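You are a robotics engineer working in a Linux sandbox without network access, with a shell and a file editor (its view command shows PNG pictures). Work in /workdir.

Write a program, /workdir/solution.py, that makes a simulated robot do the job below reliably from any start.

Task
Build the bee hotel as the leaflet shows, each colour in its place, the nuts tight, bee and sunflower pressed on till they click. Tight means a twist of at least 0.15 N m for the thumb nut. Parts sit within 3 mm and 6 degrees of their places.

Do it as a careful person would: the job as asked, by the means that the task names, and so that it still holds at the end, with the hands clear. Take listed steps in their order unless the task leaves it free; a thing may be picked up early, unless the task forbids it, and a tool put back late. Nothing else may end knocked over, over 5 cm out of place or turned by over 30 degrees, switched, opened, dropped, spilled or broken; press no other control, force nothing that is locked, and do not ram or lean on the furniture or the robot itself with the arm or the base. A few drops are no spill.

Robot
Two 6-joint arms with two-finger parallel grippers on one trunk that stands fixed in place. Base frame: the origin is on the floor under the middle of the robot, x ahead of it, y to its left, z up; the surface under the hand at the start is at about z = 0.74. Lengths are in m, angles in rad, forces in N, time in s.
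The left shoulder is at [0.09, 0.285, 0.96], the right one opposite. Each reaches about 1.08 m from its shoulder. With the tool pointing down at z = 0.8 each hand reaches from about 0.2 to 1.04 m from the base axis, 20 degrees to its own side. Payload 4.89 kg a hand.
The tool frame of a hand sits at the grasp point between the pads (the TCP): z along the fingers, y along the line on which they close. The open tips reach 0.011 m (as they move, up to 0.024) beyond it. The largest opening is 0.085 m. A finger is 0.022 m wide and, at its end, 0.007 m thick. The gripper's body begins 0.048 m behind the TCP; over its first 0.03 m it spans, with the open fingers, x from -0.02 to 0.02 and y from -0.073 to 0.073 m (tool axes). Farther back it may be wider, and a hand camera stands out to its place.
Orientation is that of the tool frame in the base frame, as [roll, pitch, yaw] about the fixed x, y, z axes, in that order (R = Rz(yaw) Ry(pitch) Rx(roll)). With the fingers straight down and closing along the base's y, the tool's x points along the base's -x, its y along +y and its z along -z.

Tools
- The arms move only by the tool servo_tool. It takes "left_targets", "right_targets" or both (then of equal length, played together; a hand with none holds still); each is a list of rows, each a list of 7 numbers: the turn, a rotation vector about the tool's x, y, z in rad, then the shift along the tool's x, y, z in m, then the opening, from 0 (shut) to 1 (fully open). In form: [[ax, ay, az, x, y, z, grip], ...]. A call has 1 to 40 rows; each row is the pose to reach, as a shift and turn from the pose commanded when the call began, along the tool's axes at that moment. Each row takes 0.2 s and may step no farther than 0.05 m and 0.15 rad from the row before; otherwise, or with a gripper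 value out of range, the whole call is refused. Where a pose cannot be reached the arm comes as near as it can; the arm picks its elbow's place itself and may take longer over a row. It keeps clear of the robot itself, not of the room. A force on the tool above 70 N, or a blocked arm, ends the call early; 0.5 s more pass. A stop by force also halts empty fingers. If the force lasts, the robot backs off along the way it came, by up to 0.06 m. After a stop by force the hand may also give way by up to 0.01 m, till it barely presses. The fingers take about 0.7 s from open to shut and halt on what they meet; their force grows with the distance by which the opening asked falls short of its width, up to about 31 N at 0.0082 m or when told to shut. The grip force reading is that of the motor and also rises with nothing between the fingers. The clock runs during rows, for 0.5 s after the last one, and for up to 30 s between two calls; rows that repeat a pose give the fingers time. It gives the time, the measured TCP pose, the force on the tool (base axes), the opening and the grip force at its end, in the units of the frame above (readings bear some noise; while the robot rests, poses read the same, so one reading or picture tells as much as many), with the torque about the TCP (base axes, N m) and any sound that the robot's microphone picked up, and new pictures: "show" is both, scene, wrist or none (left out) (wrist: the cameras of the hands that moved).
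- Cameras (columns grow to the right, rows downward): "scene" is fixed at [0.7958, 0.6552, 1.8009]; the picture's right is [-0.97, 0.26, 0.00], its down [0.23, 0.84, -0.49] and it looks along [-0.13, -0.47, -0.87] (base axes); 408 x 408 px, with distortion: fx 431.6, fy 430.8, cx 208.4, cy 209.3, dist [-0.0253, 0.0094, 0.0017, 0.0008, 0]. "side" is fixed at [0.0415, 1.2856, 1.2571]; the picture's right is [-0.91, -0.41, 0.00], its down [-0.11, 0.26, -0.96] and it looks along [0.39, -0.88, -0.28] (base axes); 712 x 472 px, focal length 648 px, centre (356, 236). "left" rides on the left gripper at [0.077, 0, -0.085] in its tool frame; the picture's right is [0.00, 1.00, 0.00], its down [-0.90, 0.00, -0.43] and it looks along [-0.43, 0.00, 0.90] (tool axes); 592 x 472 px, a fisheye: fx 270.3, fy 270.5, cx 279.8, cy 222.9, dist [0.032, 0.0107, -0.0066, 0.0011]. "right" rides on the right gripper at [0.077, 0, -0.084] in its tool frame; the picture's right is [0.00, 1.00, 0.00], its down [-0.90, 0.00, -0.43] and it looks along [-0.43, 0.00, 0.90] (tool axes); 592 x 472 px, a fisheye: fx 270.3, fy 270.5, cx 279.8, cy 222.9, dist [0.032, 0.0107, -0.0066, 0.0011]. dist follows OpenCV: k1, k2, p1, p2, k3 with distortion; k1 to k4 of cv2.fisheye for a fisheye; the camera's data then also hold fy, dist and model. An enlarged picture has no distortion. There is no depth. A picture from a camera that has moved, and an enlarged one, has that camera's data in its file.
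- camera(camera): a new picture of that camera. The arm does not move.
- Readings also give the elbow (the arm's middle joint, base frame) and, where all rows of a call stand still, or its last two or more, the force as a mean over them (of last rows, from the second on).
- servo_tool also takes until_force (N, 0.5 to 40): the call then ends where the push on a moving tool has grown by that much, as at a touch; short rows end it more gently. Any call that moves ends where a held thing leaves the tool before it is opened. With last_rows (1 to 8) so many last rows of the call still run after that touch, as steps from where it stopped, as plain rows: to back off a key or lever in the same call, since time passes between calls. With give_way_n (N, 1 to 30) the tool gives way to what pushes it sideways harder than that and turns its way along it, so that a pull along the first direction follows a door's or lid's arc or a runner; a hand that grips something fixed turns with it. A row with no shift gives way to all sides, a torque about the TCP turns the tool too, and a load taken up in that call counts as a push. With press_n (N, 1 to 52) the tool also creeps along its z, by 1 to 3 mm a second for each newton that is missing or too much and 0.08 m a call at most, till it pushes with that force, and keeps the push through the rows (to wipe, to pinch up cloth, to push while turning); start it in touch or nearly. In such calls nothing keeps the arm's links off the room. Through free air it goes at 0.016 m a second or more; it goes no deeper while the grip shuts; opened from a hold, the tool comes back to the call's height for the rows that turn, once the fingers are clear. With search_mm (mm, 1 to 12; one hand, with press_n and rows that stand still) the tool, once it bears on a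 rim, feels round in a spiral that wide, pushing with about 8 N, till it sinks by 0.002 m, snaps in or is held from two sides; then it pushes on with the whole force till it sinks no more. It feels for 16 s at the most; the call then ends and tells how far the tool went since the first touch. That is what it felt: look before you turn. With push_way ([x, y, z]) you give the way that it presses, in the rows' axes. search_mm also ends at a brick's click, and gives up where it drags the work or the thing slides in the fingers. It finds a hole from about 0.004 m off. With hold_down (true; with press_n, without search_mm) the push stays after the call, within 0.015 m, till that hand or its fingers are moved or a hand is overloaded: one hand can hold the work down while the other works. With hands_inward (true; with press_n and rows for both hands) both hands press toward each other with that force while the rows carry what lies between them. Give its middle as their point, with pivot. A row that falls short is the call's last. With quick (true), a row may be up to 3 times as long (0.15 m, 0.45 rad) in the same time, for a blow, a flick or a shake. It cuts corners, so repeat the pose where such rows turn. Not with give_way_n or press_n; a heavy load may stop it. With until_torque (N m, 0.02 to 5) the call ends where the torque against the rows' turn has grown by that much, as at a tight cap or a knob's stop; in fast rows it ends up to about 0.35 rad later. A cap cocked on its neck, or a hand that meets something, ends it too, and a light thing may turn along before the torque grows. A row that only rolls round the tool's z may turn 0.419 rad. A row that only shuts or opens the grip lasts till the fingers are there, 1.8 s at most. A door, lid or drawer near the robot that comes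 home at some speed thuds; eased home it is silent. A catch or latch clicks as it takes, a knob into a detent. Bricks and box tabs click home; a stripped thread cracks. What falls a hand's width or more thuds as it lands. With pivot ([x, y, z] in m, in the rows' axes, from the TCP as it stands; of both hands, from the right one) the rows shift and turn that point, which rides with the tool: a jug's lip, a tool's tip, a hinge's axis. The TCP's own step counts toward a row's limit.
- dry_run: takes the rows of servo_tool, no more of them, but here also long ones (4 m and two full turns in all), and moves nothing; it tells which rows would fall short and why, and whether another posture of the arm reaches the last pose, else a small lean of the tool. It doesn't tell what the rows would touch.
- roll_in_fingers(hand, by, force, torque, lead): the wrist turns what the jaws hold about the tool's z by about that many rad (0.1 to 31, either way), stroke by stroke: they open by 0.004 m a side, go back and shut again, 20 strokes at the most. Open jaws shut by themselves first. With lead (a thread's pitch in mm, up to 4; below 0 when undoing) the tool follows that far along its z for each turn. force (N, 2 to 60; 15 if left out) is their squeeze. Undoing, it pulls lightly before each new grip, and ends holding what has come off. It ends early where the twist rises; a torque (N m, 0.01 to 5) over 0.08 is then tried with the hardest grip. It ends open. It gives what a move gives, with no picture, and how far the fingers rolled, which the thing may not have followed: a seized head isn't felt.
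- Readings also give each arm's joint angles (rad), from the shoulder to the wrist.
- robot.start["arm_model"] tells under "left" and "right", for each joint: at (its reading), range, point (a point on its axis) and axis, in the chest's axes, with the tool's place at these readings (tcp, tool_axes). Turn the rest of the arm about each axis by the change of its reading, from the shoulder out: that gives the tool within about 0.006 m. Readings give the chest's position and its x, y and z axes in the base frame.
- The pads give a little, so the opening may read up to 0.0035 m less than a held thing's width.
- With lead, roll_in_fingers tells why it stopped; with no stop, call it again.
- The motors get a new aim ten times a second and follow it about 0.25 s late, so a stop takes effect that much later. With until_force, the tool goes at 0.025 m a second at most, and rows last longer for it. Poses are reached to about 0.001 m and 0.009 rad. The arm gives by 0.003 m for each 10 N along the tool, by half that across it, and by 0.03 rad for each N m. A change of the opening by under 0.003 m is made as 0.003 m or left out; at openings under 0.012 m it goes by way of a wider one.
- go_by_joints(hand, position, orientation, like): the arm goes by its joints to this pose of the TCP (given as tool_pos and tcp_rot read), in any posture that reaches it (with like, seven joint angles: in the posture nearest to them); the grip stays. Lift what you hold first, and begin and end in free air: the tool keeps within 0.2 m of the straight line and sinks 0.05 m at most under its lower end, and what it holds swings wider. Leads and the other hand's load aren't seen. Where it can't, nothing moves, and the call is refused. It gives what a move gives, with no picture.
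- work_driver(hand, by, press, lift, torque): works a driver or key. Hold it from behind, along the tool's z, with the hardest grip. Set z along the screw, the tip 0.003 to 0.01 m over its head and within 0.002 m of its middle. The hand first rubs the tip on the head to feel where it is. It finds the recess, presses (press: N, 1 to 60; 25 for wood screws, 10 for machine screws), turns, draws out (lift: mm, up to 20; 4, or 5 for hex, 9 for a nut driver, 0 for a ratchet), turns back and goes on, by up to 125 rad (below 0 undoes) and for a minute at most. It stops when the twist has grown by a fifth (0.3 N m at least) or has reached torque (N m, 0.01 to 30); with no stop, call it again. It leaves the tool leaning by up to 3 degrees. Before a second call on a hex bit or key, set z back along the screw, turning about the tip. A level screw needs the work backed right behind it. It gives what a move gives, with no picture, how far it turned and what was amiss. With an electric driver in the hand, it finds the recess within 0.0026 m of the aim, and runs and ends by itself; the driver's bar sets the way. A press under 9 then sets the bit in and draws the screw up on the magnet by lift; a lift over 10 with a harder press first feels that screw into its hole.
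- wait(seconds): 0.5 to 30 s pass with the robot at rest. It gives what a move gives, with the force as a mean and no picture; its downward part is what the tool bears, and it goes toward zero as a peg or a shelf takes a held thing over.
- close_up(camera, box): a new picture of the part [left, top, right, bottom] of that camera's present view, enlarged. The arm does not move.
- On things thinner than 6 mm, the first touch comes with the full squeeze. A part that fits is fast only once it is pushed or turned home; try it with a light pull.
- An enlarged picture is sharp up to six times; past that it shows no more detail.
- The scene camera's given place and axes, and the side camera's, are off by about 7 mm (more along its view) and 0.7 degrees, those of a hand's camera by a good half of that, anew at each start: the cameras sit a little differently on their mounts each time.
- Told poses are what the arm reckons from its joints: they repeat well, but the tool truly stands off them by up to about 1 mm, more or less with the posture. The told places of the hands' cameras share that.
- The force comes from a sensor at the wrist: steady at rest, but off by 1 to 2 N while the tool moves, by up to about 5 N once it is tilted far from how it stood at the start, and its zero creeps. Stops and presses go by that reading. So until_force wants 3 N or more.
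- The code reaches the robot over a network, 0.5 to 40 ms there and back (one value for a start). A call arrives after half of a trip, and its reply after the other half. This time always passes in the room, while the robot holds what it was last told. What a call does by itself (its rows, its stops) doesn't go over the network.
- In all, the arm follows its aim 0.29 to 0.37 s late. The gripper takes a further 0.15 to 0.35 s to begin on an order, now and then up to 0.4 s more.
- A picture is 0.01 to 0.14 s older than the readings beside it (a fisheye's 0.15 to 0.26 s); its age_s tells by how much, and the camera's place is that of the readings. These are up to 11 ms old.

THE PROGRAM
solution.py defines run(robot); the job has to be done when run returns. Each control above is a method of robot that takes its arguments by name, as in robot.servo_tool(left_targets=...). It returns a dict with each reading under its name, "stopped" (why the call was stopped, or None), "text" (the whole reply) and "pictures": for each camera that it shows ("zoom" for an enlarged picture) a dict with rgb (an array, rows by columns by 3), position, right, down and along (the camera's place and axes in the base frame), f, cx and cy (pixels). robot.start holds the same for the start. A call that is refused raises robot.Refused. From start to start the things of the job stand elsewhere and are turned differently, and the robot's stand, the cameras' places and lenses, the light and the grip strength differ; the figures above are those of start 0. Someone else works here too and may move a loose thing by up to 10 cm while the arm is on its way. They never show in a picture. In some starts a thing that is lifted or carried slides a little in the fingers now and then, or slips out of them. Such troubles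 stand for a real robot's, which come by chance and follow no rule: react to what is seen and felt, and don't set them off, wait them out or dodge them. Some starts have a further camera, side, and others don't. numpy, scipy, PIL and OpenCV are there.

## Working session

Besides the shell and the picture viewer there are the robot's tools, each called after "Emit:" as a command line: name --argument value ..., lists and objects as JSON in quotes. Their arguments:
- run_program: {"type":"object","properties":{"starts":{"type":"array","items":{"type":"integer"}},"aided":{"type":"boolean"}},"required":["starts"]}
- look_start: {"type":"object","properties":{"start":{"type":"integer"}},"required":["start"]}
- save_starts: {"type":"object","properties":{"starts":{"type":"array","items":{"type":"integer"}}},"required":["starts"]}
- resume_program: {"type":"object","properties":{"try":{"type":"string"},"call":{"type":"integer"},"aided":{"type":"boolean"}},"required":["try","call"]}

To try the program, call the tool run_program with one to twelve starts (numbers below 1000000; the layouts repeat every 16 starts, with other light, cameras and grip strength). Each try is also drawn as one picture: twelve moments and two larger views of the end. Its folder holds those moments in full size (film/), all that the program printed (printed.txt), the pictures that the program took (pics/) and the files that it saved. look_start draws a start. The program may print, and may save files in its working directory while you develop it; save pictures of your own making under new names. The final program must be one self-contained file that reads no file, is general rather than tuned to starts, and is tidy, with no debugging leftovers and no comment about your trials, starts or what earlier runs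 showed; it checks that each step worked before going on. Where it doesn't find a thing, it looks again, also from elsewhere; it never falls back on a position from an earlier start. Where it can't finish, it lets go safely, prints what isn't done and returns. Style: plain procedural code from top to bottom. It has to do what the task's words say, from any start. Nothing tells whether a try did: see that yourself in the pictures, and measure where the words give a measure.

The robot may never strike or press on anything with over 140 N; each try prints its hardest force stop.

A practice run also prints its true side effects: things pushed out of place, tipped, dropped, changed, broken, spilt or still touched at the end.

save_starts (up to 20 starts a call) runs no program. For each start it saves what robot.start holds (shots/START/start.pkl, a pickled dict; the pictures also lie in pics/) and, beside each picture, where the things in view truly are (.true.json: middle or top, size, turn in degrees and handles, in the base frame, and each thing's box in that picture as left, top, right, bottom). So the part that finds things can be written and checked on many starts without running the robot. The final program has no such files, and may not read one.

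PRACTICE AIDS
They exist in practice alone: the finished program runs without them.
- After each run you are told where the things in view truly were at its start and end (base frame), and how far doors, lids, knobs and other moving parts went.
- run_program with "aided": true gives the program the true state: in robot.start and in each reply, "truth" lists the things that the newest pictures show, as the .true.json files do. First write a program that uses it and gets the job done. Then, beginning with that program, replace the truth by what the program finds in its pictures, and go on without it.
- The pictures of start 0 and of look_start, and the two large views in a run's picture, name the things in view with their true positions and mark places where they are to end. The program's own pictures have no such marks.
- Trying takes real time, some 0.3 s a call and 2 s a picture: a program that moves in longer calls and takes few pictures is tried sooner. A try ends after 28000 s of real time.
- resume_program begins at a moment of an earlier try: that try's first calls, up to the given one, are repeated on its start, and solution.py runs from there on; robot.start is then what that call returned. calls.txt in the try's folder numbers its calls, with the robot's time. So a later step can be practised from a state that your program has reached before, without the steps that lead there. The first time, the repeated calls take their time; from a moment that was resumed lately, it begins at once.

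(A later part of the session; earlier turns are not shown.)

View /tmp/q.png

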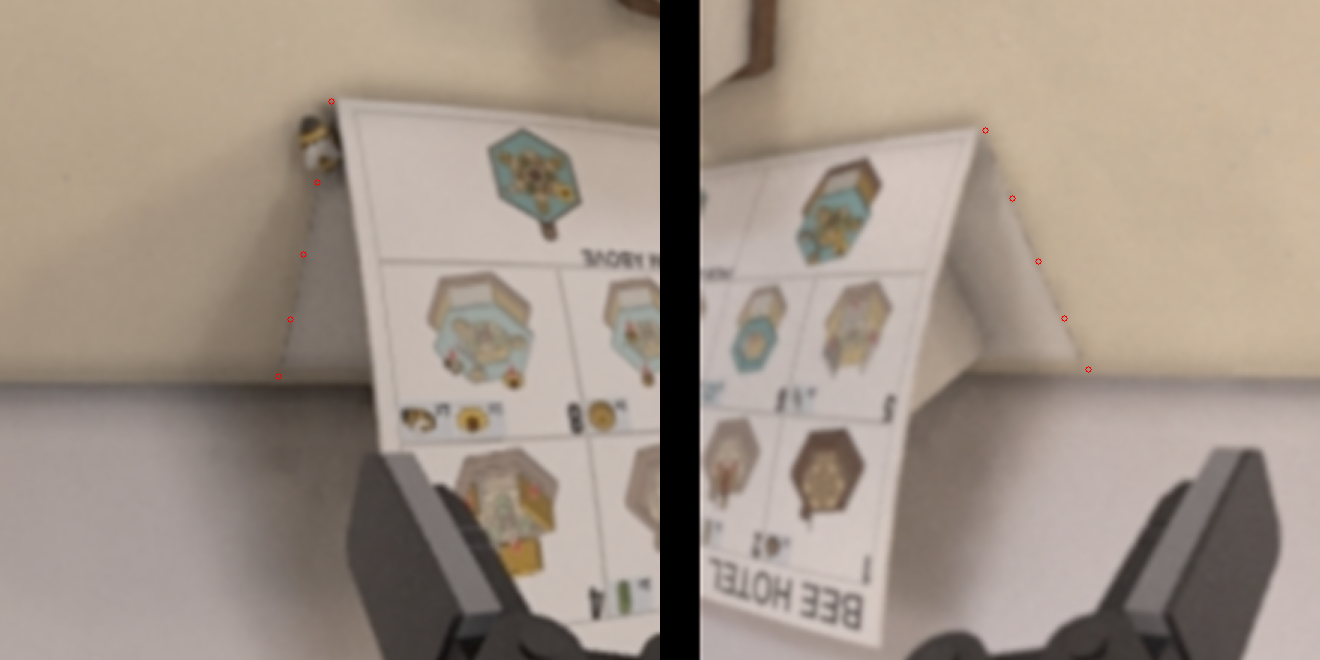

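View /workdir/start0/pics/000_side.png

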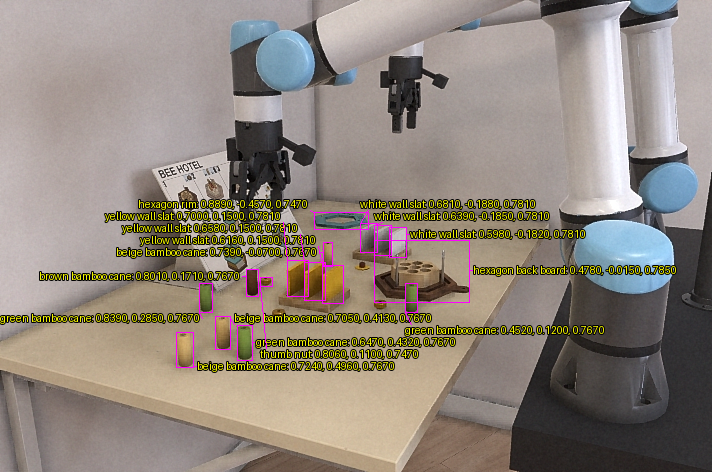

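```bash
cd /workdir; ls dev dev/src; wc -l dev/src/*; cat dev/build.sh
```

```text
dev:
base.py
build.sh
c1.py
cal.py
cal2.py
data.py
dg.py
dig.sh
drop.py
e1.py
ed1.py
final_candidate.py
gstat.py
ih.py
layout0.pkl
layout1.pkl
layout10.pkl
layout11.pkl
layout12.pkl
layout13.pkl
layout14.pkl
layout15.pkl
layout2.pkl
layout3.pkl
layout4.pkl
layout5.pkl
layout6.pkl
layout7.pkl
layout8.pkl
layout9.pkl
lib.py
lib2.py
lint.py
m1.py
m2.py
m3.py
m4.py
m5.py
m6.py
meas.py
par.pkl
par2.pkl
pegstat.py
pegstat2.py
reg.py
reg2.py
reg3.py
sheet.py
src
src_old1
src_old2
src_old3
src_old4
src_old5
src_old6
src_old7
src_old8
sub.py
t1.py
t10.py
t11.py
t12.py
t13.py
t14.py
t15.py
t16.py
t17.py
t18.py
t2.py
t3.py
t4.py
t5.py
t6.py
t7.py
t8.py
t9.py
u1.py
u2.py
u3.py
u4.py
x1.py
x10.py
x11.py
x2.py
x3.py
x4.py
x5.py
x6.py
x7.py
x8.py
x9.py
yawstat.py

dev/src:
10_shapes.py
20_vision.py
30_arms.py
40_plan.py
45_leaflet.py
50_look.py
55_stray.py
60_handle.py
65_fallen.py
70_fit.py
80_run.py
90_dev.py
  265 dev/src/10_shapes.py
  336 dev/src/20_vision.py
  204 dev/src/30_arms.py
  128 dev/src/40_plan.py
   18 dev/src/45_leaflet.py
  234 dev/src/50_look.py
  129 dev/src/55_stray.py
  144 dev/src/60_handle.py
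  162 dev/src/65_fallen.py
  205 dev/src/70_fit.py
   82 dev/src/80_run.py
   65 dev/src/90_dev.py
 1972 total
#!/bin/bash
# build.sh [dev [extra.py] | final]
cd /workdir/dev
if [ "$1" = final ]; then cat src/[0-8]*.py | grep -v '# dev$' > ../solution.py
else cat src/[0-9]*.py $2 > ../solution.py; fi
python3 -m py_compile ../solution.py && wc -l ../solution.py; rm -rf ../__pycache__
```

```bash
cd /workdir/dev/src; cat 10_shapes.py; cat 40_plan.py
```

```text
"""Builds the bee hotel: canes, wall slats, rim, thumb nuts, sunflower and bee.

Lengths are in mm and poses are 4 x 4 matrices in the base frame; only the calls to the
robot use metres. A thing's own frame has its origin under its middle, with z up.
"""
import contextlib
import itertools

import cv2
import numpy as np
from numpy.linalg import inv, norm
from scipy.ndimage import gaussian_filter
from scipy.optimize import differential_evolution
from scipy.spatial import ConvexHull, cKDTree
from scipy.spatial.transform import Rotation

HANDS = ('left', 'right')
UP = np.array([0.0, 0.0, 1.0])


# ---------------------------------------------------------------- geometry

def frame(x=0.0, y=0.0, z=0.0, yaw=0.0):
    c, s = np.cos(yaw), np.sin(yaw)
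    return np.array([[c, -s, 0, x], [s, c, 0, y], [0, 0, 1, z], [0, 0, 0, 1.0]])


def twist(six):
    """The pose that turns by six[:3] (a rotation vector) and shifts by six[3:]."""
    pose = np.eye(4)
    pose[:3, :3] = Rotation.from_rotvec(six[:3]).as_matrix()
    pose[:3, 3] = six[3:]
    return pose


def carried(pose, points):
    return points @ pose[:3, :3].T + pose[:3, 3]


def raised(pose, height):
    return frame(z=height) @ pose


def yaw_of(pose):
    return np.arctan2(pose[1, 0], pose[0, 0])


def lean_of(pose):
    return np.arccos(np.clip(pose[2, 2], -1, 1))


def wrapped(angle):
    return (angle + np.pi) % (2 * np.pi) - np.pi


def polar(radius, degrees):
    return radius * np.cos(np.radians(degrees)), radius * np.sin(np.radians(degrees))


def oval(a, b=None, at=(0, 0), turn=0.0, corners=32):
    t = np.arange(corners) * 2 * np.pi / corners
    return np.c_[a * np.cos(t), (b or a) * np.sin(t)] @ frame(yaw=turn)[:2, :2].T + at


def hexagon(apothem):
    return oval(apothem / np.cos(np.pi / 6), turn=np.pi / 6, corners=6)


def oblong(x0, x1, y0, y1):
    return np.array([[x0, y0], [x1, y0], [x1, y1], [x0, y1]], float)


def at_height(outline, z):
    return np.c_[outline, np.full(len(outline), float(z))]


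def along(path, gap):
    """Evenly spread points on a closed path, and the path's direction at each."""
    points, ways = [], []
    for a, b in zip(path, np.roll(path, -1, 0)):
        count = max(1 if len(path) > 6 else 6, round(norm(b - a) / gap))
        points.append(a + np.outer((np.arange(count) + 0.5) / count, b - a))
        ways.append(np.tile((b - a) / norm(b - a), (count, 1)))
    return np.vstack(points), np.vstack(ways)


def body(outline, z0, z1, top=None):
    """A convex body: its faces, for sight lines, and points all over it, for clearances."""
    low, high = at_height(outline, z0), at_height(outline if top is None else top, z1)
    faces = np.unique(ConvexHull(np.vstack([low, high])).equations.round(5), axis=0)
    rings = [low + (high - low) * t for t in np.linspace(0, 1, int((z1 - z0) / 9) + 2)]
    rings += [high.mean(0) + (high - high.mean(0)) * t for t in (0.25, 0.5, 0.75)]
    points = np.vstack([np.vstack([ring, along(ring, 5)[0]]) for ring in rings])
    keep = np.unique((points / 3).round(), axis=0, return_index=True)[1]
    return dict(faces=faces, points=points[keep], corners=np.vstack([low, high]))


def hidden(points, eye, pose, bodies, margin):
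    """Which points the bodies, grown by the margin, hide from the eye."""
    points, eye = carried(inv(pose), points), carried(inv(pose), eye)
    result = np.zeros(len(points), bool)
    for one in bodies:
        normals, offsets = one['faces'][:, :3], one['faces'][:, 3]
        rate = (eye - points) @ normals.T + 1e-9
        t = (margin - offsets - points @ normals.T) / rate
        result |= np.where(rate < 0, t, 0).max(1).clip(0) < np.where(rate > 0, t, 1).min(1)
    return result


# ---------------------------------------------------------------- the kit
# bodies: convex pieces.  walls: upright outlines, seen as silhouettes.  lines: edges between
# two colours.  paint: (colour, weight, outline, height), with weights below 0 for "not here".

STUD_RADIUS = 61.5
STUD_ANGLES = (90, 210, 330)
SOCKETS = [(0, 0)] + [polar(29, a) for a in range(0, 360, 60)]
STUDS = [polar(STUD_RADIUS, a) for a in STUD_ANGLES]
PEGS = [polar(STUD_RADIUS, a) for a in (30, 150)]
SLAT = np.array([[-40, -5], [40, -5], [34.3, 5], [-34.3, 5]])
WINGS = [oval(7.5, 3.6, (-1, 4.8 * side), -0.48 * side, 20) for side in (1, -1)]
PETALS = np.array([polar(r, a + b) for a in range(0, 360, 36)
                   for r, b in ((18.8, 0), (16.6, 10.5), (13.9, 18), (16.6, 25.5))])
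RIM_SIDES = [np.vstack([np.roll(hexagon(78), -k, 0)[:2], np.roll(hexagon(46), -k, 0)[1::-1]])
             for k in range(6)]
LEAFLET_PRINT = along(np.array([[z * 0.577, y, z] for z, y in ((12, -200), (250, -200), (250, 200), (12, 200))]), 20)[0]

SHAPES = {
    'cane': dict(
        bodies=[body(oval(11.8, corners=16), 0.8, 53.6)],
        walls=[(oval(11.8), 0.8, 53.6)],
        lines=[at_height(oval(5), z) for z in (0, 55)],
        paint=[('own', 0.6, oval(8), 55), ('own', 0.2, oval(8), 38), ('own', 0.2, oval(8), 20),
               ('own', -0.3, oval(1.5), 55), ('own', -0.5, oval(16), 55)]),
    'slat': dict(
        bodies=[body(SLAT, 0, 66)],
        walls=[(SLAT, 0, 66)],
        lines=[],
        paint=[('own', 0.7, oblong(-33, 33, -2.5, 2.5), 66), ('own', 0.3, oblong(-33, 33, -2.5, 2.5), 45),
               ('own', -0.7, oblong(-46, 46, -10, 10), 66)]),
    'rim': dict(
        bodies=[body(side, 0, 9) for side in RIM_SIDES] + [body(oval(2, at=p, corners=6), 9, 15) for p in PEGS],
        walls=[(hexagon(78), 0, 9), (hexagon(46)[::-1], 0, 9)],
        lines=[at_height(oval(3.6, at=p, corners=12), 9) for p in STUDS],
        paint=[('teal', 0.45, hexagon(74.5), 9), ('teal', 0.45, hexagon(49), 9),
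               ('teal', -0.5, hexagon(83), 9), ('teal', -0.5, hexagon(41), 9)]
        + [('black', 0.03, oval(16, 3.5, polar(62, a), np.radians(a + 90)), 9) for a in (240, 300)]
        + [('black', 0.013, oval(1.5, at=p), 9) for p in STUDS]),
    'nut': dict(
        bodies=[body(oval(12.9, corners=16), 4.6, 13.4), body(oval(8, corners=16), 0, 4.6)],
        walls=[(oval(12.9), 4.6, 13.4), (oval(8, corners=16), 0, 4.6)],
        lines=[at_height(oval(3.3), z) for z in (0, 14)],
        paint=[('yellow', 0.5, oval(6), 14), ('yellow', 0.5, oval(10), 14), ('yellow', -0.6, oval(17.5), 8),
               ('brown', -0.5, oval(5.5), 14), ('black', -0.5, oval(8), 14), ('white', -0.5, oval(6), 14)]),
    'sunflower': dict(
        bodies=[body(oval(13.9, corners=10, turn=np.pi / 10), 0.8, 4.0), body(oval(7.5, corners=16), 4.1, 12.9),
                body(oval(6.5, corners=8), 13, 15.3, oval(4.5, corners=8))],
        walls=[(PETALS, 0.8, 4.0), (oval(7.5), 4.1, 12.9)],
        lines=[at_height(oval(6.3), 0.4)],
        paint=[('yellow', 0.4, oval(12.5), 3), ('yellow', 0.1, oval(16, corners=10), 3), ('brown', 0.5, oval(4), 14),
               ('yellow', -0.1, oval(18, corners=10, turn=np.pi / 10), 3), ('yellow', -0.5, oval(23), 3)]),
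    'bee': dict(
        bodies=[body(oval(16, 8.4, corners=16), 0, 10.5),
                body(oval(14, 7, corners=8), 10.5, 14.3, oval(8, 4, corners=8))],
        walls=[(oval(16, 8.4), 0, 10.5)],
        lines=[at_height(wing, 14.9) for wing in WINGS] + [at_height(oval(2.3, corners=12), 0)],
        paint=[('white', 0.2, oval(4.5, 1.5, (-1, 4.8 * side), -0.48 * side), 15) for side in (1, -1)]
        + [('black', 0.2, oval(1, 3, (13, 0)), 11), ('black', 0.1, oval(0.5, 2, (-14, 0)), 10),
           ('yellow', 0.15, oval(0.5, 4, (8.7, 0)), 13), ('yellow', 0.15, oval(0.5, 4, (-10, 0)), 12),
           ('table', 0.6, oval(23, 17), 8), ('table', -0.6, oval(12, 5), 11),
           ('white', -1.0, oval(23, 17), 8), ('yellow', -0.4, oval(1, 3, (13, 0)), 11)]),
    'board': dict(
        bodies=[body(hexagon(82), 0, 16), body(hexagon(47), 16, 46), body(oblong(-13, 13, 85, 120), 0, 5)]
        + [body(oval(3, at=p, corners=8), 16, 90) for p in STUDS],
        walls=[(hexagon(82), 0, 16), (hexagon(47), 16, 46)],
        lines=[at_height(oval(12.3, at=p, corners=24), 46) for p in SOCKETS] + [at_height(hexagon(70.85), 16)],
        paint=[('brown', 0.6, hexagon(77), 16), ('brown', 0.2, oblong(-8, 8, 98, 114), 5),
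               ('wood', 0.2, hexagon(44), 46), ('brown', -0.6, hexagon(89), 10)]),
    'rack': dict(
        bodies=[body(oblong(-52, 52, -60, 60), 0, 18)],
        walls=[(oblong(-52, 52, -60, 60), 0.5, 18)],
        lines=[],
        paint=[('wood', 0.6, oblong(-47, 47, -55, 55), 18), ('wood', -0.6, oblong(-60, 60, -68, 68), 14)]),
    'leaflet': dict(
        bodies=[body(oblong(0, 200, -211, 211), 0, 262, oblong(148, 152, -211, 211))],
        walls=[],
        lines=[np.array([[0, -211, 2], [150, -211, 263], [150, 211, 263], [0, 211, 2.0]])],
        paint=[('white', 0.25, oblong(z * 0.577 - 1, z * 0.577 + 1, -204, 204), z) for z in (8, 60)]
        + [('white', 0.125, oval(1, 4, (z * 0.577, y)), z) for z in (8, 60) for y in (-202, 202)]
        + [('white', -0.125, oval(1, 4, (z * 0.577, y)), z) for z in (8, 60) for y in (-224, 224)]
        + [('white', -0.5, oblong(-12, -10, -204, 204), 0)]),
    'table': dict(
        bodies=[], walls=[], lines=[],
        paint=[('table', 1.0, oblong(-380, 380, -630, 630), 0), ('table', -1.0, oblong(-420, 420, -670, 670), 0)]),
}
RACK_SLOTS = [frame(0, y, 8) for y in (-42, 0, 42)]

# The things on the table. One that rests in a rack or on the board has that as its holder,
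# and its pose is then given in the holder's frame.
things = []


def new_thing(kind, colour=None, pose=None, holder=None):
    return dict(kind=kind, colour=colour, pose=np.eye(4) if pose is None else pose, holder=holder,
                done=False, fallen=False, examined=False, moves=0, tries=0)


def pose_of(thing):
    return thing['pose'] if thing['holder'] is None else pose_of(thing['holder']) @ thing['pose']


def set_pose(thing, pose):
    thing['pose'] = pose if thing['holder'] is None else inv(pose_of(thing['holder'])) @ pose


def points_of(some_things):
    return np.vstack([np.zeros((0, 3))] + [carried(pose_of(thing), one['points'])
                                           for thing in some_things for one in SHAPES[thing['kind']]['bodies']])


def extent_of(thing):
    """A thing's middle, in its own frame, and how far it reaches from there."""
    points = points_of([new_thing(thing['kind'])])
    middle = (points.min(0) + points.max(0)) / 2
    return middle, norm(points - middle, axis=1).max()


def middle_of(thing):
    return carried(pose_of(thing), extent_of(thing)[0])


def turned_over(thing):
    """Poses, in a thing's own frame, that leave its middle in place: as it is, and half a turn about x, y and z."""
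    middle = frame(*extent_of(thing)[0])
    return [middle @ twist([*np.pi * axis, 0, 0, 0]) @ inv(middle) for axis in np.eye(4)[:, 1:]]


def same_ways_up(thing):
    """Those of these poses in which a part can be fitted: canes and slats go in either way up."""
    return turned_over(thing)[:3 if thing['kind'] in ('cane', 'slat') else 1:2]


def load_of(holder):
    return [thing for thing in things if thing['holder'] is holder]


def name_of(thing):
    return ' '.join(word for word in (thing['colour'], thing['kind']) if word)


def first(kind):
    return next((thing for thing in things if thing['kind'] == kind), None)


def all_like(kind, colour):
    return [thing for thing in things if (thing['kind'], thing['colour']) == (kind, colour)]


def forget(thing):
    things[:] = others_than(thing)


def others_than(thing):
    return [other for other in things if other is not thing]


# ---------------------------------------------------------------- planning a grasp

# width: between the pads.  top, tips: heights of the part and of the fingertips on it.  spare: extra opening.
# seats: frames on the part whose y the fingers close along.  turns: that leave the part looking the same.
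ALL_ROUND = np.radians(range(0, 360, 15))
ANY_SIDE = [frame(yaw=a) for a in ALL_ROUND]
BOTH_WAYS = [frame(), frame(yaw=np.pi)]
GRIPS = {
    'cane': dict(width=23.6, top=55.0, tips=39.0, spare=14, seats=ANY_SIDE, turns=ALL_ROUND),
    'slat': dict(width=10.0, top=66.0, tips=46.0, spare=11, seats=BOTH_WAYS, turns=[0]),
    'rim': dict(width=32.0, top=9.0, tips=1.8, spare=14, turns=[0],
                seats=[frame(*polar(62, a), 0, np.radians(a + b)) for a in range(0, 360, 60) for b in (90, -90)]),
    'nut': dict(width=25.8, top=14.0, tips=4.5, spare=12, seats=ANY_SIDE, turns=ALL_ROUND),
    'sunflower': dict(width=15.0, top=15.5, tips=5.5, spare=12, seats=ANY_SIDE, turns=np.radians(range(0, 360, 36))),
    'bee': dict(width=18.0, top=15.0, tips=2.0, spare=12, seats=BOTH_WAYS, turns=[0]),
    'board': dict(width=6.0, top=90.0, tips=62.0, spare=20, turns=[0],
                  seats=[frame(*stud) @ side for stud in STUDS for side in ANY_SIDE[::2]]),
}
TILTS = (0.0, 0.15, -0.15, 0.3, -0.3, 0.45, -0.45, 0.6, -0.6, 0.75, -0.75)
MOST_TILT = 0.85
HOVER = 55.0                 # the fingertips' height over a part while the camera looks at it
LETTING_GO = 7.0             # how much wider than the part the fingers open to leave it


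def grasp_at(kind, seat, tilt):
    """The tool's pose in the part's frame, with the lowest corner of a pad at the height meant for the tips."""
    grip = GRIPS[kind]
    pivot = grip['tips'] + 6 * np.cos(tilt) + 11 * abs(np.sin(tilt))
    return seat @ frame(4 * tilt, 0, pivot) @ pointing_down(0, tilt) @ frame(z=6 - fingertip_reach(grip['width']))


def depth_of(thing):
    """How far down a part's sides the fingers reach."""
    return GRIPS[thing['kind']]['top'] - GRIPS[thing['kind']]['tips']


def release_height(thing):
    """Green canes go between others, so the fingers stay above those and let them slide the last bit."""
    return 56.8 - GRIPS['cane']['tips'] if thing['colour'] == 'green' else 0.0


def cost_at(hand, tool, opening, points, rise):
    """How awkward a pose, and the way up from it, is: infinite where it is out of reach or too tight."""
    if not (reaches(hand, tool, 3) and reaches(hand, raised(tool, rise), 3)):
        return np.inf
    gap = clearance(hand, tool, gripper_boxes(opening), points)
    _, stretch, roll, _ = posture(hand, tool)
    if gap < 1.0:
        return np.inf
    failures = sum(norm(pose[:2, 3] - tool[:2, 3]) < 45 and norm(pose[:3, :3] - tool[:3, :3]) < 0.5
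                   for pose in hands[hand]['not_reached'])
    return 10 / gap + (roll / 3) ** 4 + (stretch / LONGEST_STRETCH) ** 30 + 5 * failures


def share_unseen(thing, tool):
    """The share of a part's top that other things hide from the camera just before the grasp."""
    points = points_of([thing])
    points = points[points[:, 2] > points[:, 2].max() - 8][::4]
    eye = carried(raised(tool, depth_of(thing) + 6), CAMERA_PLACE)
    unseen = np.zeros(len(points), bool)
    for other in resting_things():
        if other is not thing and norm(pose_of(other)[:2, 3] - eye[:2]) < 260:
            unseen |= hidden(points, eye, pose_of(other), SHAPES[other['kind']]['bodies'], 1.0)
    return unseen.mean()


def cheapest_plan(thing, targets, tilts):
    """The best hand and grasp to bring a part to one of the target poses, and the turn that it gets there."""
    kind, grip, start = thing['kind'], GRIPS[thing['kind']], pose_of(thing)
    points = points_of([other for other in resting_things() if other is not thing])
    middle = first('board')['pose'][:3, 3]
    best = dict(cost=np.inf)
    for tilt in tilts:
        for hand in HANDS:
            known = {}
            for seat in grip['seats']:
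                grasp = grasp_at(kind, seat, tilt)
                taking = 8 * abs(tilt)
                if taking < best['cost']:
                    taking += cost_at(hand, start @ grasp, grip['width'] + grip['spare'], points, CARRY_HEIGHT)
                if taking < best['cost']:
                    taking += 8 * share_unseen(thing, start @ grasp)
                for target in targets if taking < best['cost'] else ():
                    for turn in grip['turns']:
                        tool = target @ frame(yaw=turn) @ grasp
                        key = tuple(tool.round(3).ravel() + 0.0)
                        if key not in known:
                            offset = tool[:2, 3] - middle[:2]
                            known[key] = 0.3 * (1 - offset @ tool[:2, 0] / max(30, norm(offset))) + cost_at(
                                hand, raised(tool, release_height(thing)), grip['width'] + LETTING_GO, points,
                                table_height[hand] + CARRY_HEIGHT - target[2, 3])
                        if taking + known[key] < best['cost']:
                            best = dict(cost=taking + known[key], hand=hand, thing=thing, seat=seat,
                                        grasp=grasp, width=grip['width'], turn=turn)
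                            best['tilt'] = tilt  # dev
    return best


def free_spots(thing):
    """Poses on the table, within easy reach of both hands if possible, with room all round."""
    points = points_of([other for other in resting_things() if other is not thing])[::3, :2]
    table = first('table')['pose']
    size = norm(points_of([new_thing(thing['kind'])])[:, :2], axis=1).max()
    spots = []
    for x in np.arange(-400 + size + 50, 200, 25) + table[0, 3]:
        for y in np.arange(-400, 401, 25):
            room = norm(points - [x, y], axis=1).min() - size
            farthest = max(norm(state['shoulder'][:2] - [x, y]) for state in hands.values())
            if room > 25 and x > 380:
                spots.append((min(room, 80) - max(0.0, farthest - 820), x, y))
    return [frame(x, y, table[2, 3], yaw_of(pose_of(thing))) for _, x, y in sorted(spots, reverse=True)[:3]]


def plan_for(parts, place):
    """Chooses one of the like parts, and a plan that fits it or first sets it down within better reach, if any."""
    tilts = TILTS[:1] if parts[0]['kind'] == 'nut' else TILTS[:7]
    plans = []
    for thing in sorted(parts, key=lambda part: pose_of(part)[0, 3]):
        plans.append(dict(cheapest_plan(thing, [first('board')['pose'] @ place], tilts), direct=True))
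        if plans[-1]['cost'] < 6:
            return plans[-1]
    for thing in parts if min(plan['cost'] for plan in plans) > 12 else ():
        relay = cheapest_plan(thing, free_spots(thing), TILTS)
        plans.append(dict(relay, cost=relay['cost'] + 8 + 100 * thing['moves'], direct=False))
    best = min(plans, key=lambda plan: plan['cost'])
    return best if best['cost'] < 300 else None
```

```bash
cd /workdir/dev/src; cat 55_stray.py 60_handle.py 
```

```text
# ---------------------------------------------------------------- finding a part that has gone astray

def colours_of(thing):
    """A thing's colours, the most telling one first."""
    return {'rim': ['teal'], 'nut': ['yellow', 'glare'], 'sunflower': ['yellow', 'brown'],
            'bee': ['yellow', 'black', 'white'], 'board': ['brown'], 'rack': ['wood'],
            }.get(thing['kind'], [thing['colour']])


def stray_share(pic, thing, colours):
    """For each pixel over the table, how far it has one of the colours with no known thing to account for that."""
    pieces = [(other, carried(pose_of(other), one['points']))
              for other in resting_things() if other is not thing for one in SHAPES[other['kind']]['bodies']]
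    pieces.sort(key=lambda piece: (round(piece[1][:, 2].max() / 3), -norm(piece[1].mean(0) - pic['told'][:3, 3])))
    table_top = carried(first('table')['pose'], along(at_height(oblong(-392, 392, -642, 642), 0), 20)[0])
    share = 0.0
    for colour in colours:
        telling = cv2.fillPoly(np.zeros_like(pic['clear']), [project(pic, table_top).round().astype(np.int32)], 1.0)
        for other, points in pieces:
            if other['kind'] == 'leaflet' and colour not in ('white', 'black', 'glare'):
                points = carried(other['pose'], LEAFLET_PRINT)
            unlike = other['kind'] != 'leaflet' and colours_of(other)[0] not in colours
            cv2.fillConvexPoly(telling, cv2.convexHull(project(pic, points).round().astype(np.int32)), float(unlike))
        share += share_of(pic, colour) * cv2.erode(telling, np.ones((9, 9)))
    return share.clip(0, 1) * pic['clear']


def stray_spots(pics, thing):
    """Up to three points at which the survey shows a part's colour unaccounted for, the likeliest first."""
    x0, x1, y0, y1 = table_area()
    xs, ys, zs = np.arange(x0 - 15, x1 + 15, 3), np.arange(y0 - 15, y1 + 15, 3), (8, 28, 52, 80)
    shares = [stray_share(pic, thing, colours_of(thing)[:1]) for pic in pics]
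    blur = extent_of(thing)[1] / 6
    maps = np.array([gaussian_filter(plan_view(pics, shares, z, xs, ys), blur, mode='constant') for z in zs])
    spots = []
    while len(spots) < 3 and maps.max() > 0.005:
        k, i, j = np.unravel_index(maps.argmax(), maps.shape)
        spots.append(np.array([xs[i], ys[j], table_height['left'] + zs[k]]))
        print('  stray', name_of(thing), spots[-1].round(), round(maps.max(), 2))  # dev
        maps *= np.hypot(xs[:, None] - xs[i], ys - ys[j]) > 14 * blur
    return spots


def climb(misfits, starts, steps):
    """Improves each of the starts by itself, in random steps that get smaller."""
    chance, best, values = np.random.default_rng(0), starts.copy(), misfits(starts)
    for size in np.geomspace(1, 0.1, 100):
        tried = best + size * np.array(steps) * chance.standard_normal(best.shape)
        new = misfits(tried)
        best[new < values], values = tried[new < values], np.minimum(new, values)
    return best, values


def fit_stray(pics, thing, spot):
    """The pose of a part near the spot, any way up, and the share and the number of its edge points found.

    The first guesses are the poses that keep it best within its colours, and its places on the board.
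    Of poses that fit about equally well, the more upright one is taken."""
    middle, radius = extent_of(thing)
    points = points_of([new_thing(thing['kind'])]) - middle
    points = points[np.argsort(-norm(points, axis=1))[:len(points) * 2 // 3:len(points) // 120 + 1]]
    shares = [stray_share(pic, thing, colours_of(thing)) for pic in pics]

    def colour_and_area(placed):
        """For each picture and each set of points: the share that lies within the colours, and a measure of area."""
        pixels = np.array([project(pic, placed.reshape(-1, 3)).reshape(-1, len(points), 2) for pic in pics])
        spread = pixels - pixels.mean(2, keepdims=True)
        return (np.array([sample(share, at).mean(1) for share, at in zip(shares, pixels)]),
                np.linalg.det(spread.swapaxes(2, 3) @ spread).clip(0) ** 0.5)

    def misfits(turns, shifts):
        placed = points @ turns.inv().as_matrix() + shifts[:, None] + spot
        colour, area = colour_and_area(placed)
        sunk = (table_height[pics[0]['hand']] - 2 - placed[..., 2]).clip(0).mean(1)
        return -(colour ** 4 * area).sum(0) / (1 + sunk)

    def height_of(pose):
        return points_of([new_thing(thing['kind'], pose=pose)])[:, 2].min() - table_height[pics[0]['hand']]

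    guesses, reach = [], max(40, radius)
    for leans in ((0, 0.3), (0.3, 1.2), (1.2, 1.9)):
        bounds = [(0, 2 * np.pi), leans, (0, 2 * np.pi), (-reach, reach), (-reach, reach), (-45, 45)]
        best = differential_evolution(lambda x: misfits(Rotation.from_euler('ZXZ', x[:3].T), x[3:].T), bounds,
                                      popsize=30, maxiter=150, tol=1e-3, seed=0, polish=False, vectorized=True,
                                      updating='deferred').x
        turns = Rotation.from_euler('ZXZ', best[:3]) * Rotation.create_group('O')
        starts = np.tile(np.c_[turns.as_rotvec(), np.tile(best[3:], (len(turns), 1))], (2, 1))
        unclimbed = np.r_[Rotation.from_euler('ZXZ', best[:3]).as_rotvec(), best[3:]]
        ends, values = climb(lambda x: misfits(Rotation.from_rotvec(x[:, :3]), x[:, 3:]), starts,
                             [5 / radius] * 3 + [2] * 3)
        poses = [twist([*x[:3], *spot + x[3:]]) @ frame(*-middle) for x in (unclimbed, *ends[values.argsort()])]
        other = next((pose for pose in poses[2:] if abs(pose[:3, 2] @ poses[1][:3, 2]) < 0.9), poses[2])
        guesses += [pose @ flip for pose in (*poses[:2], other) for flip in turned_over(thing)]
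    guesses += [raised(guess, -height_of(guess)) for guess in guesses if height_of(guess) > 5]
    guesses += [first('board')['pose'] @ place for kind, colour, place in STEPS
                if (kind, colour) == (thing['kind'], thing['colour'])]
    fits = [measure(pics, thing, guess, [4 / radius] * 3 + [4] * 3, (5, 3, 2, 1.2, 0.8), guess @ frame(*middle))
            for guess in guesses if colour_and_area(carried(guess, points + middle))[0].mean() > 0.15]
    fits = [(pose, share - 0.06 * max(0.0, -1.5 - height_of(pose)), hits) for pose, share, hits in fits]
    print('  shares', np.round([one[1] for one in fits], 2))  # dev
    DEV['guesses'], DEV['fits'] = guesses, fits  # dev
    return max(fits, key=lambda one: (one[1] - 0.015 * lean_of(one[0])) * min(one[2], 100), default=(None, 0.0, 0))


def examine(thing, spot):
    """Looks at a spot from several sides, tells whether the part is there, and notes how it lies."""
    hand = min(HANDS, key=lambda one: (len(load_of(hands[one])), norm(hands[one]['shoulder'] - spot)))
    radius = extent_of(thing)[1]
    thing['pose'] = np.eye(4)
    pics = []
    for view in spread_views(hand, spot, 5):
        travel(hand, view, FULL_OPENING)
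        for stand in [] if pics else resting_things():
            if stand['kind'] in ('board', 'rack') and norm(middle_of(stand) - spot) < 130 + radius:
                with contextlib.suppress(Missing):
                    measure_stand(hand, stand)
        pics.append(zoom(hand, spot + at_height(oval(radius + 45), 0)))
    pose, share, hits = fit_stray(pics, thing, spot) if len(pics) > 1 else (None, 0.0, 0)
    dev_examined(pics, thing, spot, pose, share, hits)  # dev
    if share < 0.55 or hits < 40:
        return False
    pose = min((pose @ flip for flip in same_ways_up(thing)), key=lean_of)
    thing.update(pose=pose, fallen=lean_of(pose) * radius > 3.5, examined=True)
    if not thing['fallen']:
        yaw = yaw_of(pose)
        thing['pose'] = frame(*middle_of(thing), yaw) @ frame(*-extent_of(thing)[0])
    return True


# ---------------------------------------------------------------- handling a part

def grips(hand, thing):
    return abs(hands[hand]['opening'] - thing['plan']['width'] + 0.4) < 3


def shut_on(plan):
    """Goes the last bit to the grasp, feeling its way, and shuts the fingers."""
    hand, thing = plan['hand'], plan['thing']
    if move(hand, pose_of(thing) @ plan['grasp'], 4.0, until_force=6)['stopped']:
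        raise Missing(f'the fingers met something beside the {name_of(thing)}')
    set_opening(hand, 0)
    print('  shut %.1f' % hands[hand]['opening'], DEV['reply'][hand + '_grip_force'], hands[hand]['force'], (tool_of(hand) - pose_of(thing) @ plan['grasp'])[:3, 3].round(2))  # dev
    if abs(hands[hand]['opening'] - plan['width'] + 0.4) > 3:
        raise Missing(f'the fingers missed the {name_of(thing)}')


def take_hold(plan):
    """Looks at a thing from above and again from close by, and shuts the fingers on it."""
    hand, thing = plan['hand'], plan['thing']
    grip, known = GRIPS[thing['kind']], pose_of(thing)
    depth = depth_of(thing)
    thing['tries'] += 1
    print('pick', name_of(thing), hand, plan['tilt'], round(plan['cost'], 1), plan.get('direct'), known[:2, 3].round())  # dev
    travel(hand, raised(known @ plan['grasp'], depth + HOVER), grip['width'] + grip['spare'])
    for height, radius in ((HOVER, 12), (6, 4)):
        if height < HOVER:
            move(hand, raised(pose_of(thing) @ plan['grasp'], depth + height), 5.0)
        locate(hand, thing, radius)
        if abs(wrapped(yaw_of(pose_of(thing)) - yaw_of(known))) > 0.2:
            return False
    shut_on(plan)
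    return True


def note_held(plan):
    held = inv(tool_of(plan['hand'])) @ pose_of(plan['thing'])
    held[1, 3] = inv(plan['grasp'])[1, 3]
    plan['thing'].update(holder=hands[plan['hand']], pose=held, plan=plan, tries=0)


def lift(plan):
    """Takes up the part that the fingers have shut on."""
    hand, thing = plan['hand'], plan['thing']
    note_held(plan)
    if move(hand, raised(tool_of(hand), 20), 5.0)['stopped'] or not grips(hand, thing):
        raise Trouble(f'the {name_of(thing)} did not come up')


def tool_for(thing, pose):
    return pose @ inv(thing['pose'])


def lower(hand, thing, target, mouth, end):
    """Lowers a held part toward the target until it touches, slowly at the mouth and at the end.

    Heights count from the target; it returns the height that the part got to."""
    for stages in ([(mouth + 4, 4.0)], [(max(mouth - 3, end), 1.2), (min(mouth - 3, end + 4), 4.0), (end, 1.2)]):
        height = pose_of(thing)[2, 3] - target[2, 3]
        poses = between(hand, tool_of(hand), tool_for(thing, raised(target, height - 1.2)), 4.0)
        for goal, step in stages:
            if end <= goal < height - 2:
                poses += between(hand, poses[-1], tool_for(thing, raised(target, goal)), step + 0.4)
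                height = goal
        reply = play(hand, poses, until_force=5)
        print('  lowered', bool(reply['stopped']), (pose_of(thing) - target)[:3, 3].round(2), hands[hand]['force'])  # dev
        if reply['stopped']:
            break
    if not grips(hand, thing):
        raise Trouble(f'the {name_of(thing)} slipped out')
    return pose_of(thing)[2, 3] - target[2, 3]


def let_go(hand, thing):
    """Opens the fingers a little and draws them up until they are clear of the part."""
    set_opening(hand, hands[hand]['opening'] + LETTING_GO)
    move(hand, raised(tool_of(hand), depth_of(thing) + 18), 5.0)


def tilt_of(tool):
    return np.pi - lean_of(tool)


def attitude_of(thing):
    """The pose, on level ground, in which a held part is let go: upright, if the hand can tilt that far.

    If it cannot, a tall part is laid down, and a squat one is left to tip the rest of the way."""
    tool, turn = inv(thing['pose']), np.zeros(3)
    if tilt_of(tool) > MOST_TILT + 0.05 and thing['kind'] in ('cane', 'slat'):
        turn = Rotation.align_vectors([-UP], [tool[:3, 2]])[0].as_rotvec()
    elif tilt_of(tool) > MOST_TILT + 0.05:
        turn = tool[:3, 1] * np.copysign(tilt_of(tool) - MOST_TILT + 0.03, -tool[2, 0])
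    attitude = twist([*turn, 0, 0, 0])
    points = np.vstack([points_of([new_thing(thing['kind'], pose=attitude)]),
                        corners_of(attitude @ tool, gripper_boxes(thing['plan']['width'])[:2]) - UP])
    return frame(*-carried(attitude, extent_of(thing)[0])[:2], -points[:, 2].min()) @ attitude


def set_down(hand, thing):
    """Puts a held part on a free spot of the table."""
    points, attitude = points_of(resting_things()), attitude_of(thing)
    width = thing['plan']['width'] + LETTING_GO
    spots = [frame(*spot[:2, 3], table_height[hand], turn) @ attitude
             for spot in free_spots(thing) for turn in ALL_ROUND]
    costs = [cost_at(hand, tool_for(thing, spot), width, points, CARRY_HEIGHT) for spot in spots]
    if min(costs, default=np.inf) == np.inf:
        raise Trouble(f'there is no free spot for the {name_of(thing)}')
    spot = spots[np.argmin(costs)]
    print('set down', name_of(thing), spot[:3, 3].round())  # dev
    travel(hand, tool_for(thing, raised(spot, 70)))
    measure_in_hand(hand, thing)
    if lower(hand, thing, spot, 0, -3) > 7:
        raise Missing('something lies on the spot that was free')
    thing.update(holder=None, pose=spot, moves=thing['moves'] + 1)
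    let_go(hand, thing)


def within_reach(board_pose):
    """Whether a hand that points straight down gets over every place on the board."""
    return all(any(posture(hand, frame(*(board_pose @ place)[:2, 3], board_pose[2, 3] + 180) @ pointing_down())[1]
                   < LONGEST_STRETCH - 6 for hand in HANDS) for _, _, place in STEPS)


def draw_board_nearer():
    """Slides the board by a stud, as little as will bring all its places within reach."""
    board = first('board')
    others = cKDTree(points_of([one for one in resting_things() if one is not board and one['holder'] is not board]))
    shifts = (frame(*polar(length, bearing)) for length in range(10, 150, 5) for bearing in range(120, 241, 10))
    for shift in shifts:
        target = shift @ board['pose']
        if within_reach(frame(x=10) @ target) and others.query(points_of([dict(board, pose=target)]))[0].min() > 15:
            plan = cheapest_plan(board, [target], TILTS)
            if plan['cost'] < np.inf:
                break
    else:
        raise Trouble('the board cannot be brought within reach')
    if take_hold(plan):
        print('draw board', shift[:2, 3].round())  # dev
        move(plan['hand'], shift @ tool_of(plan['hand']), 3.0, until_force=15)
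        board['pose'] = tool_of(plan['hand']) @ inv(plan['grasp'])
        let_go(plan['hand'], board)
        find_parts(survey_pictures())
```

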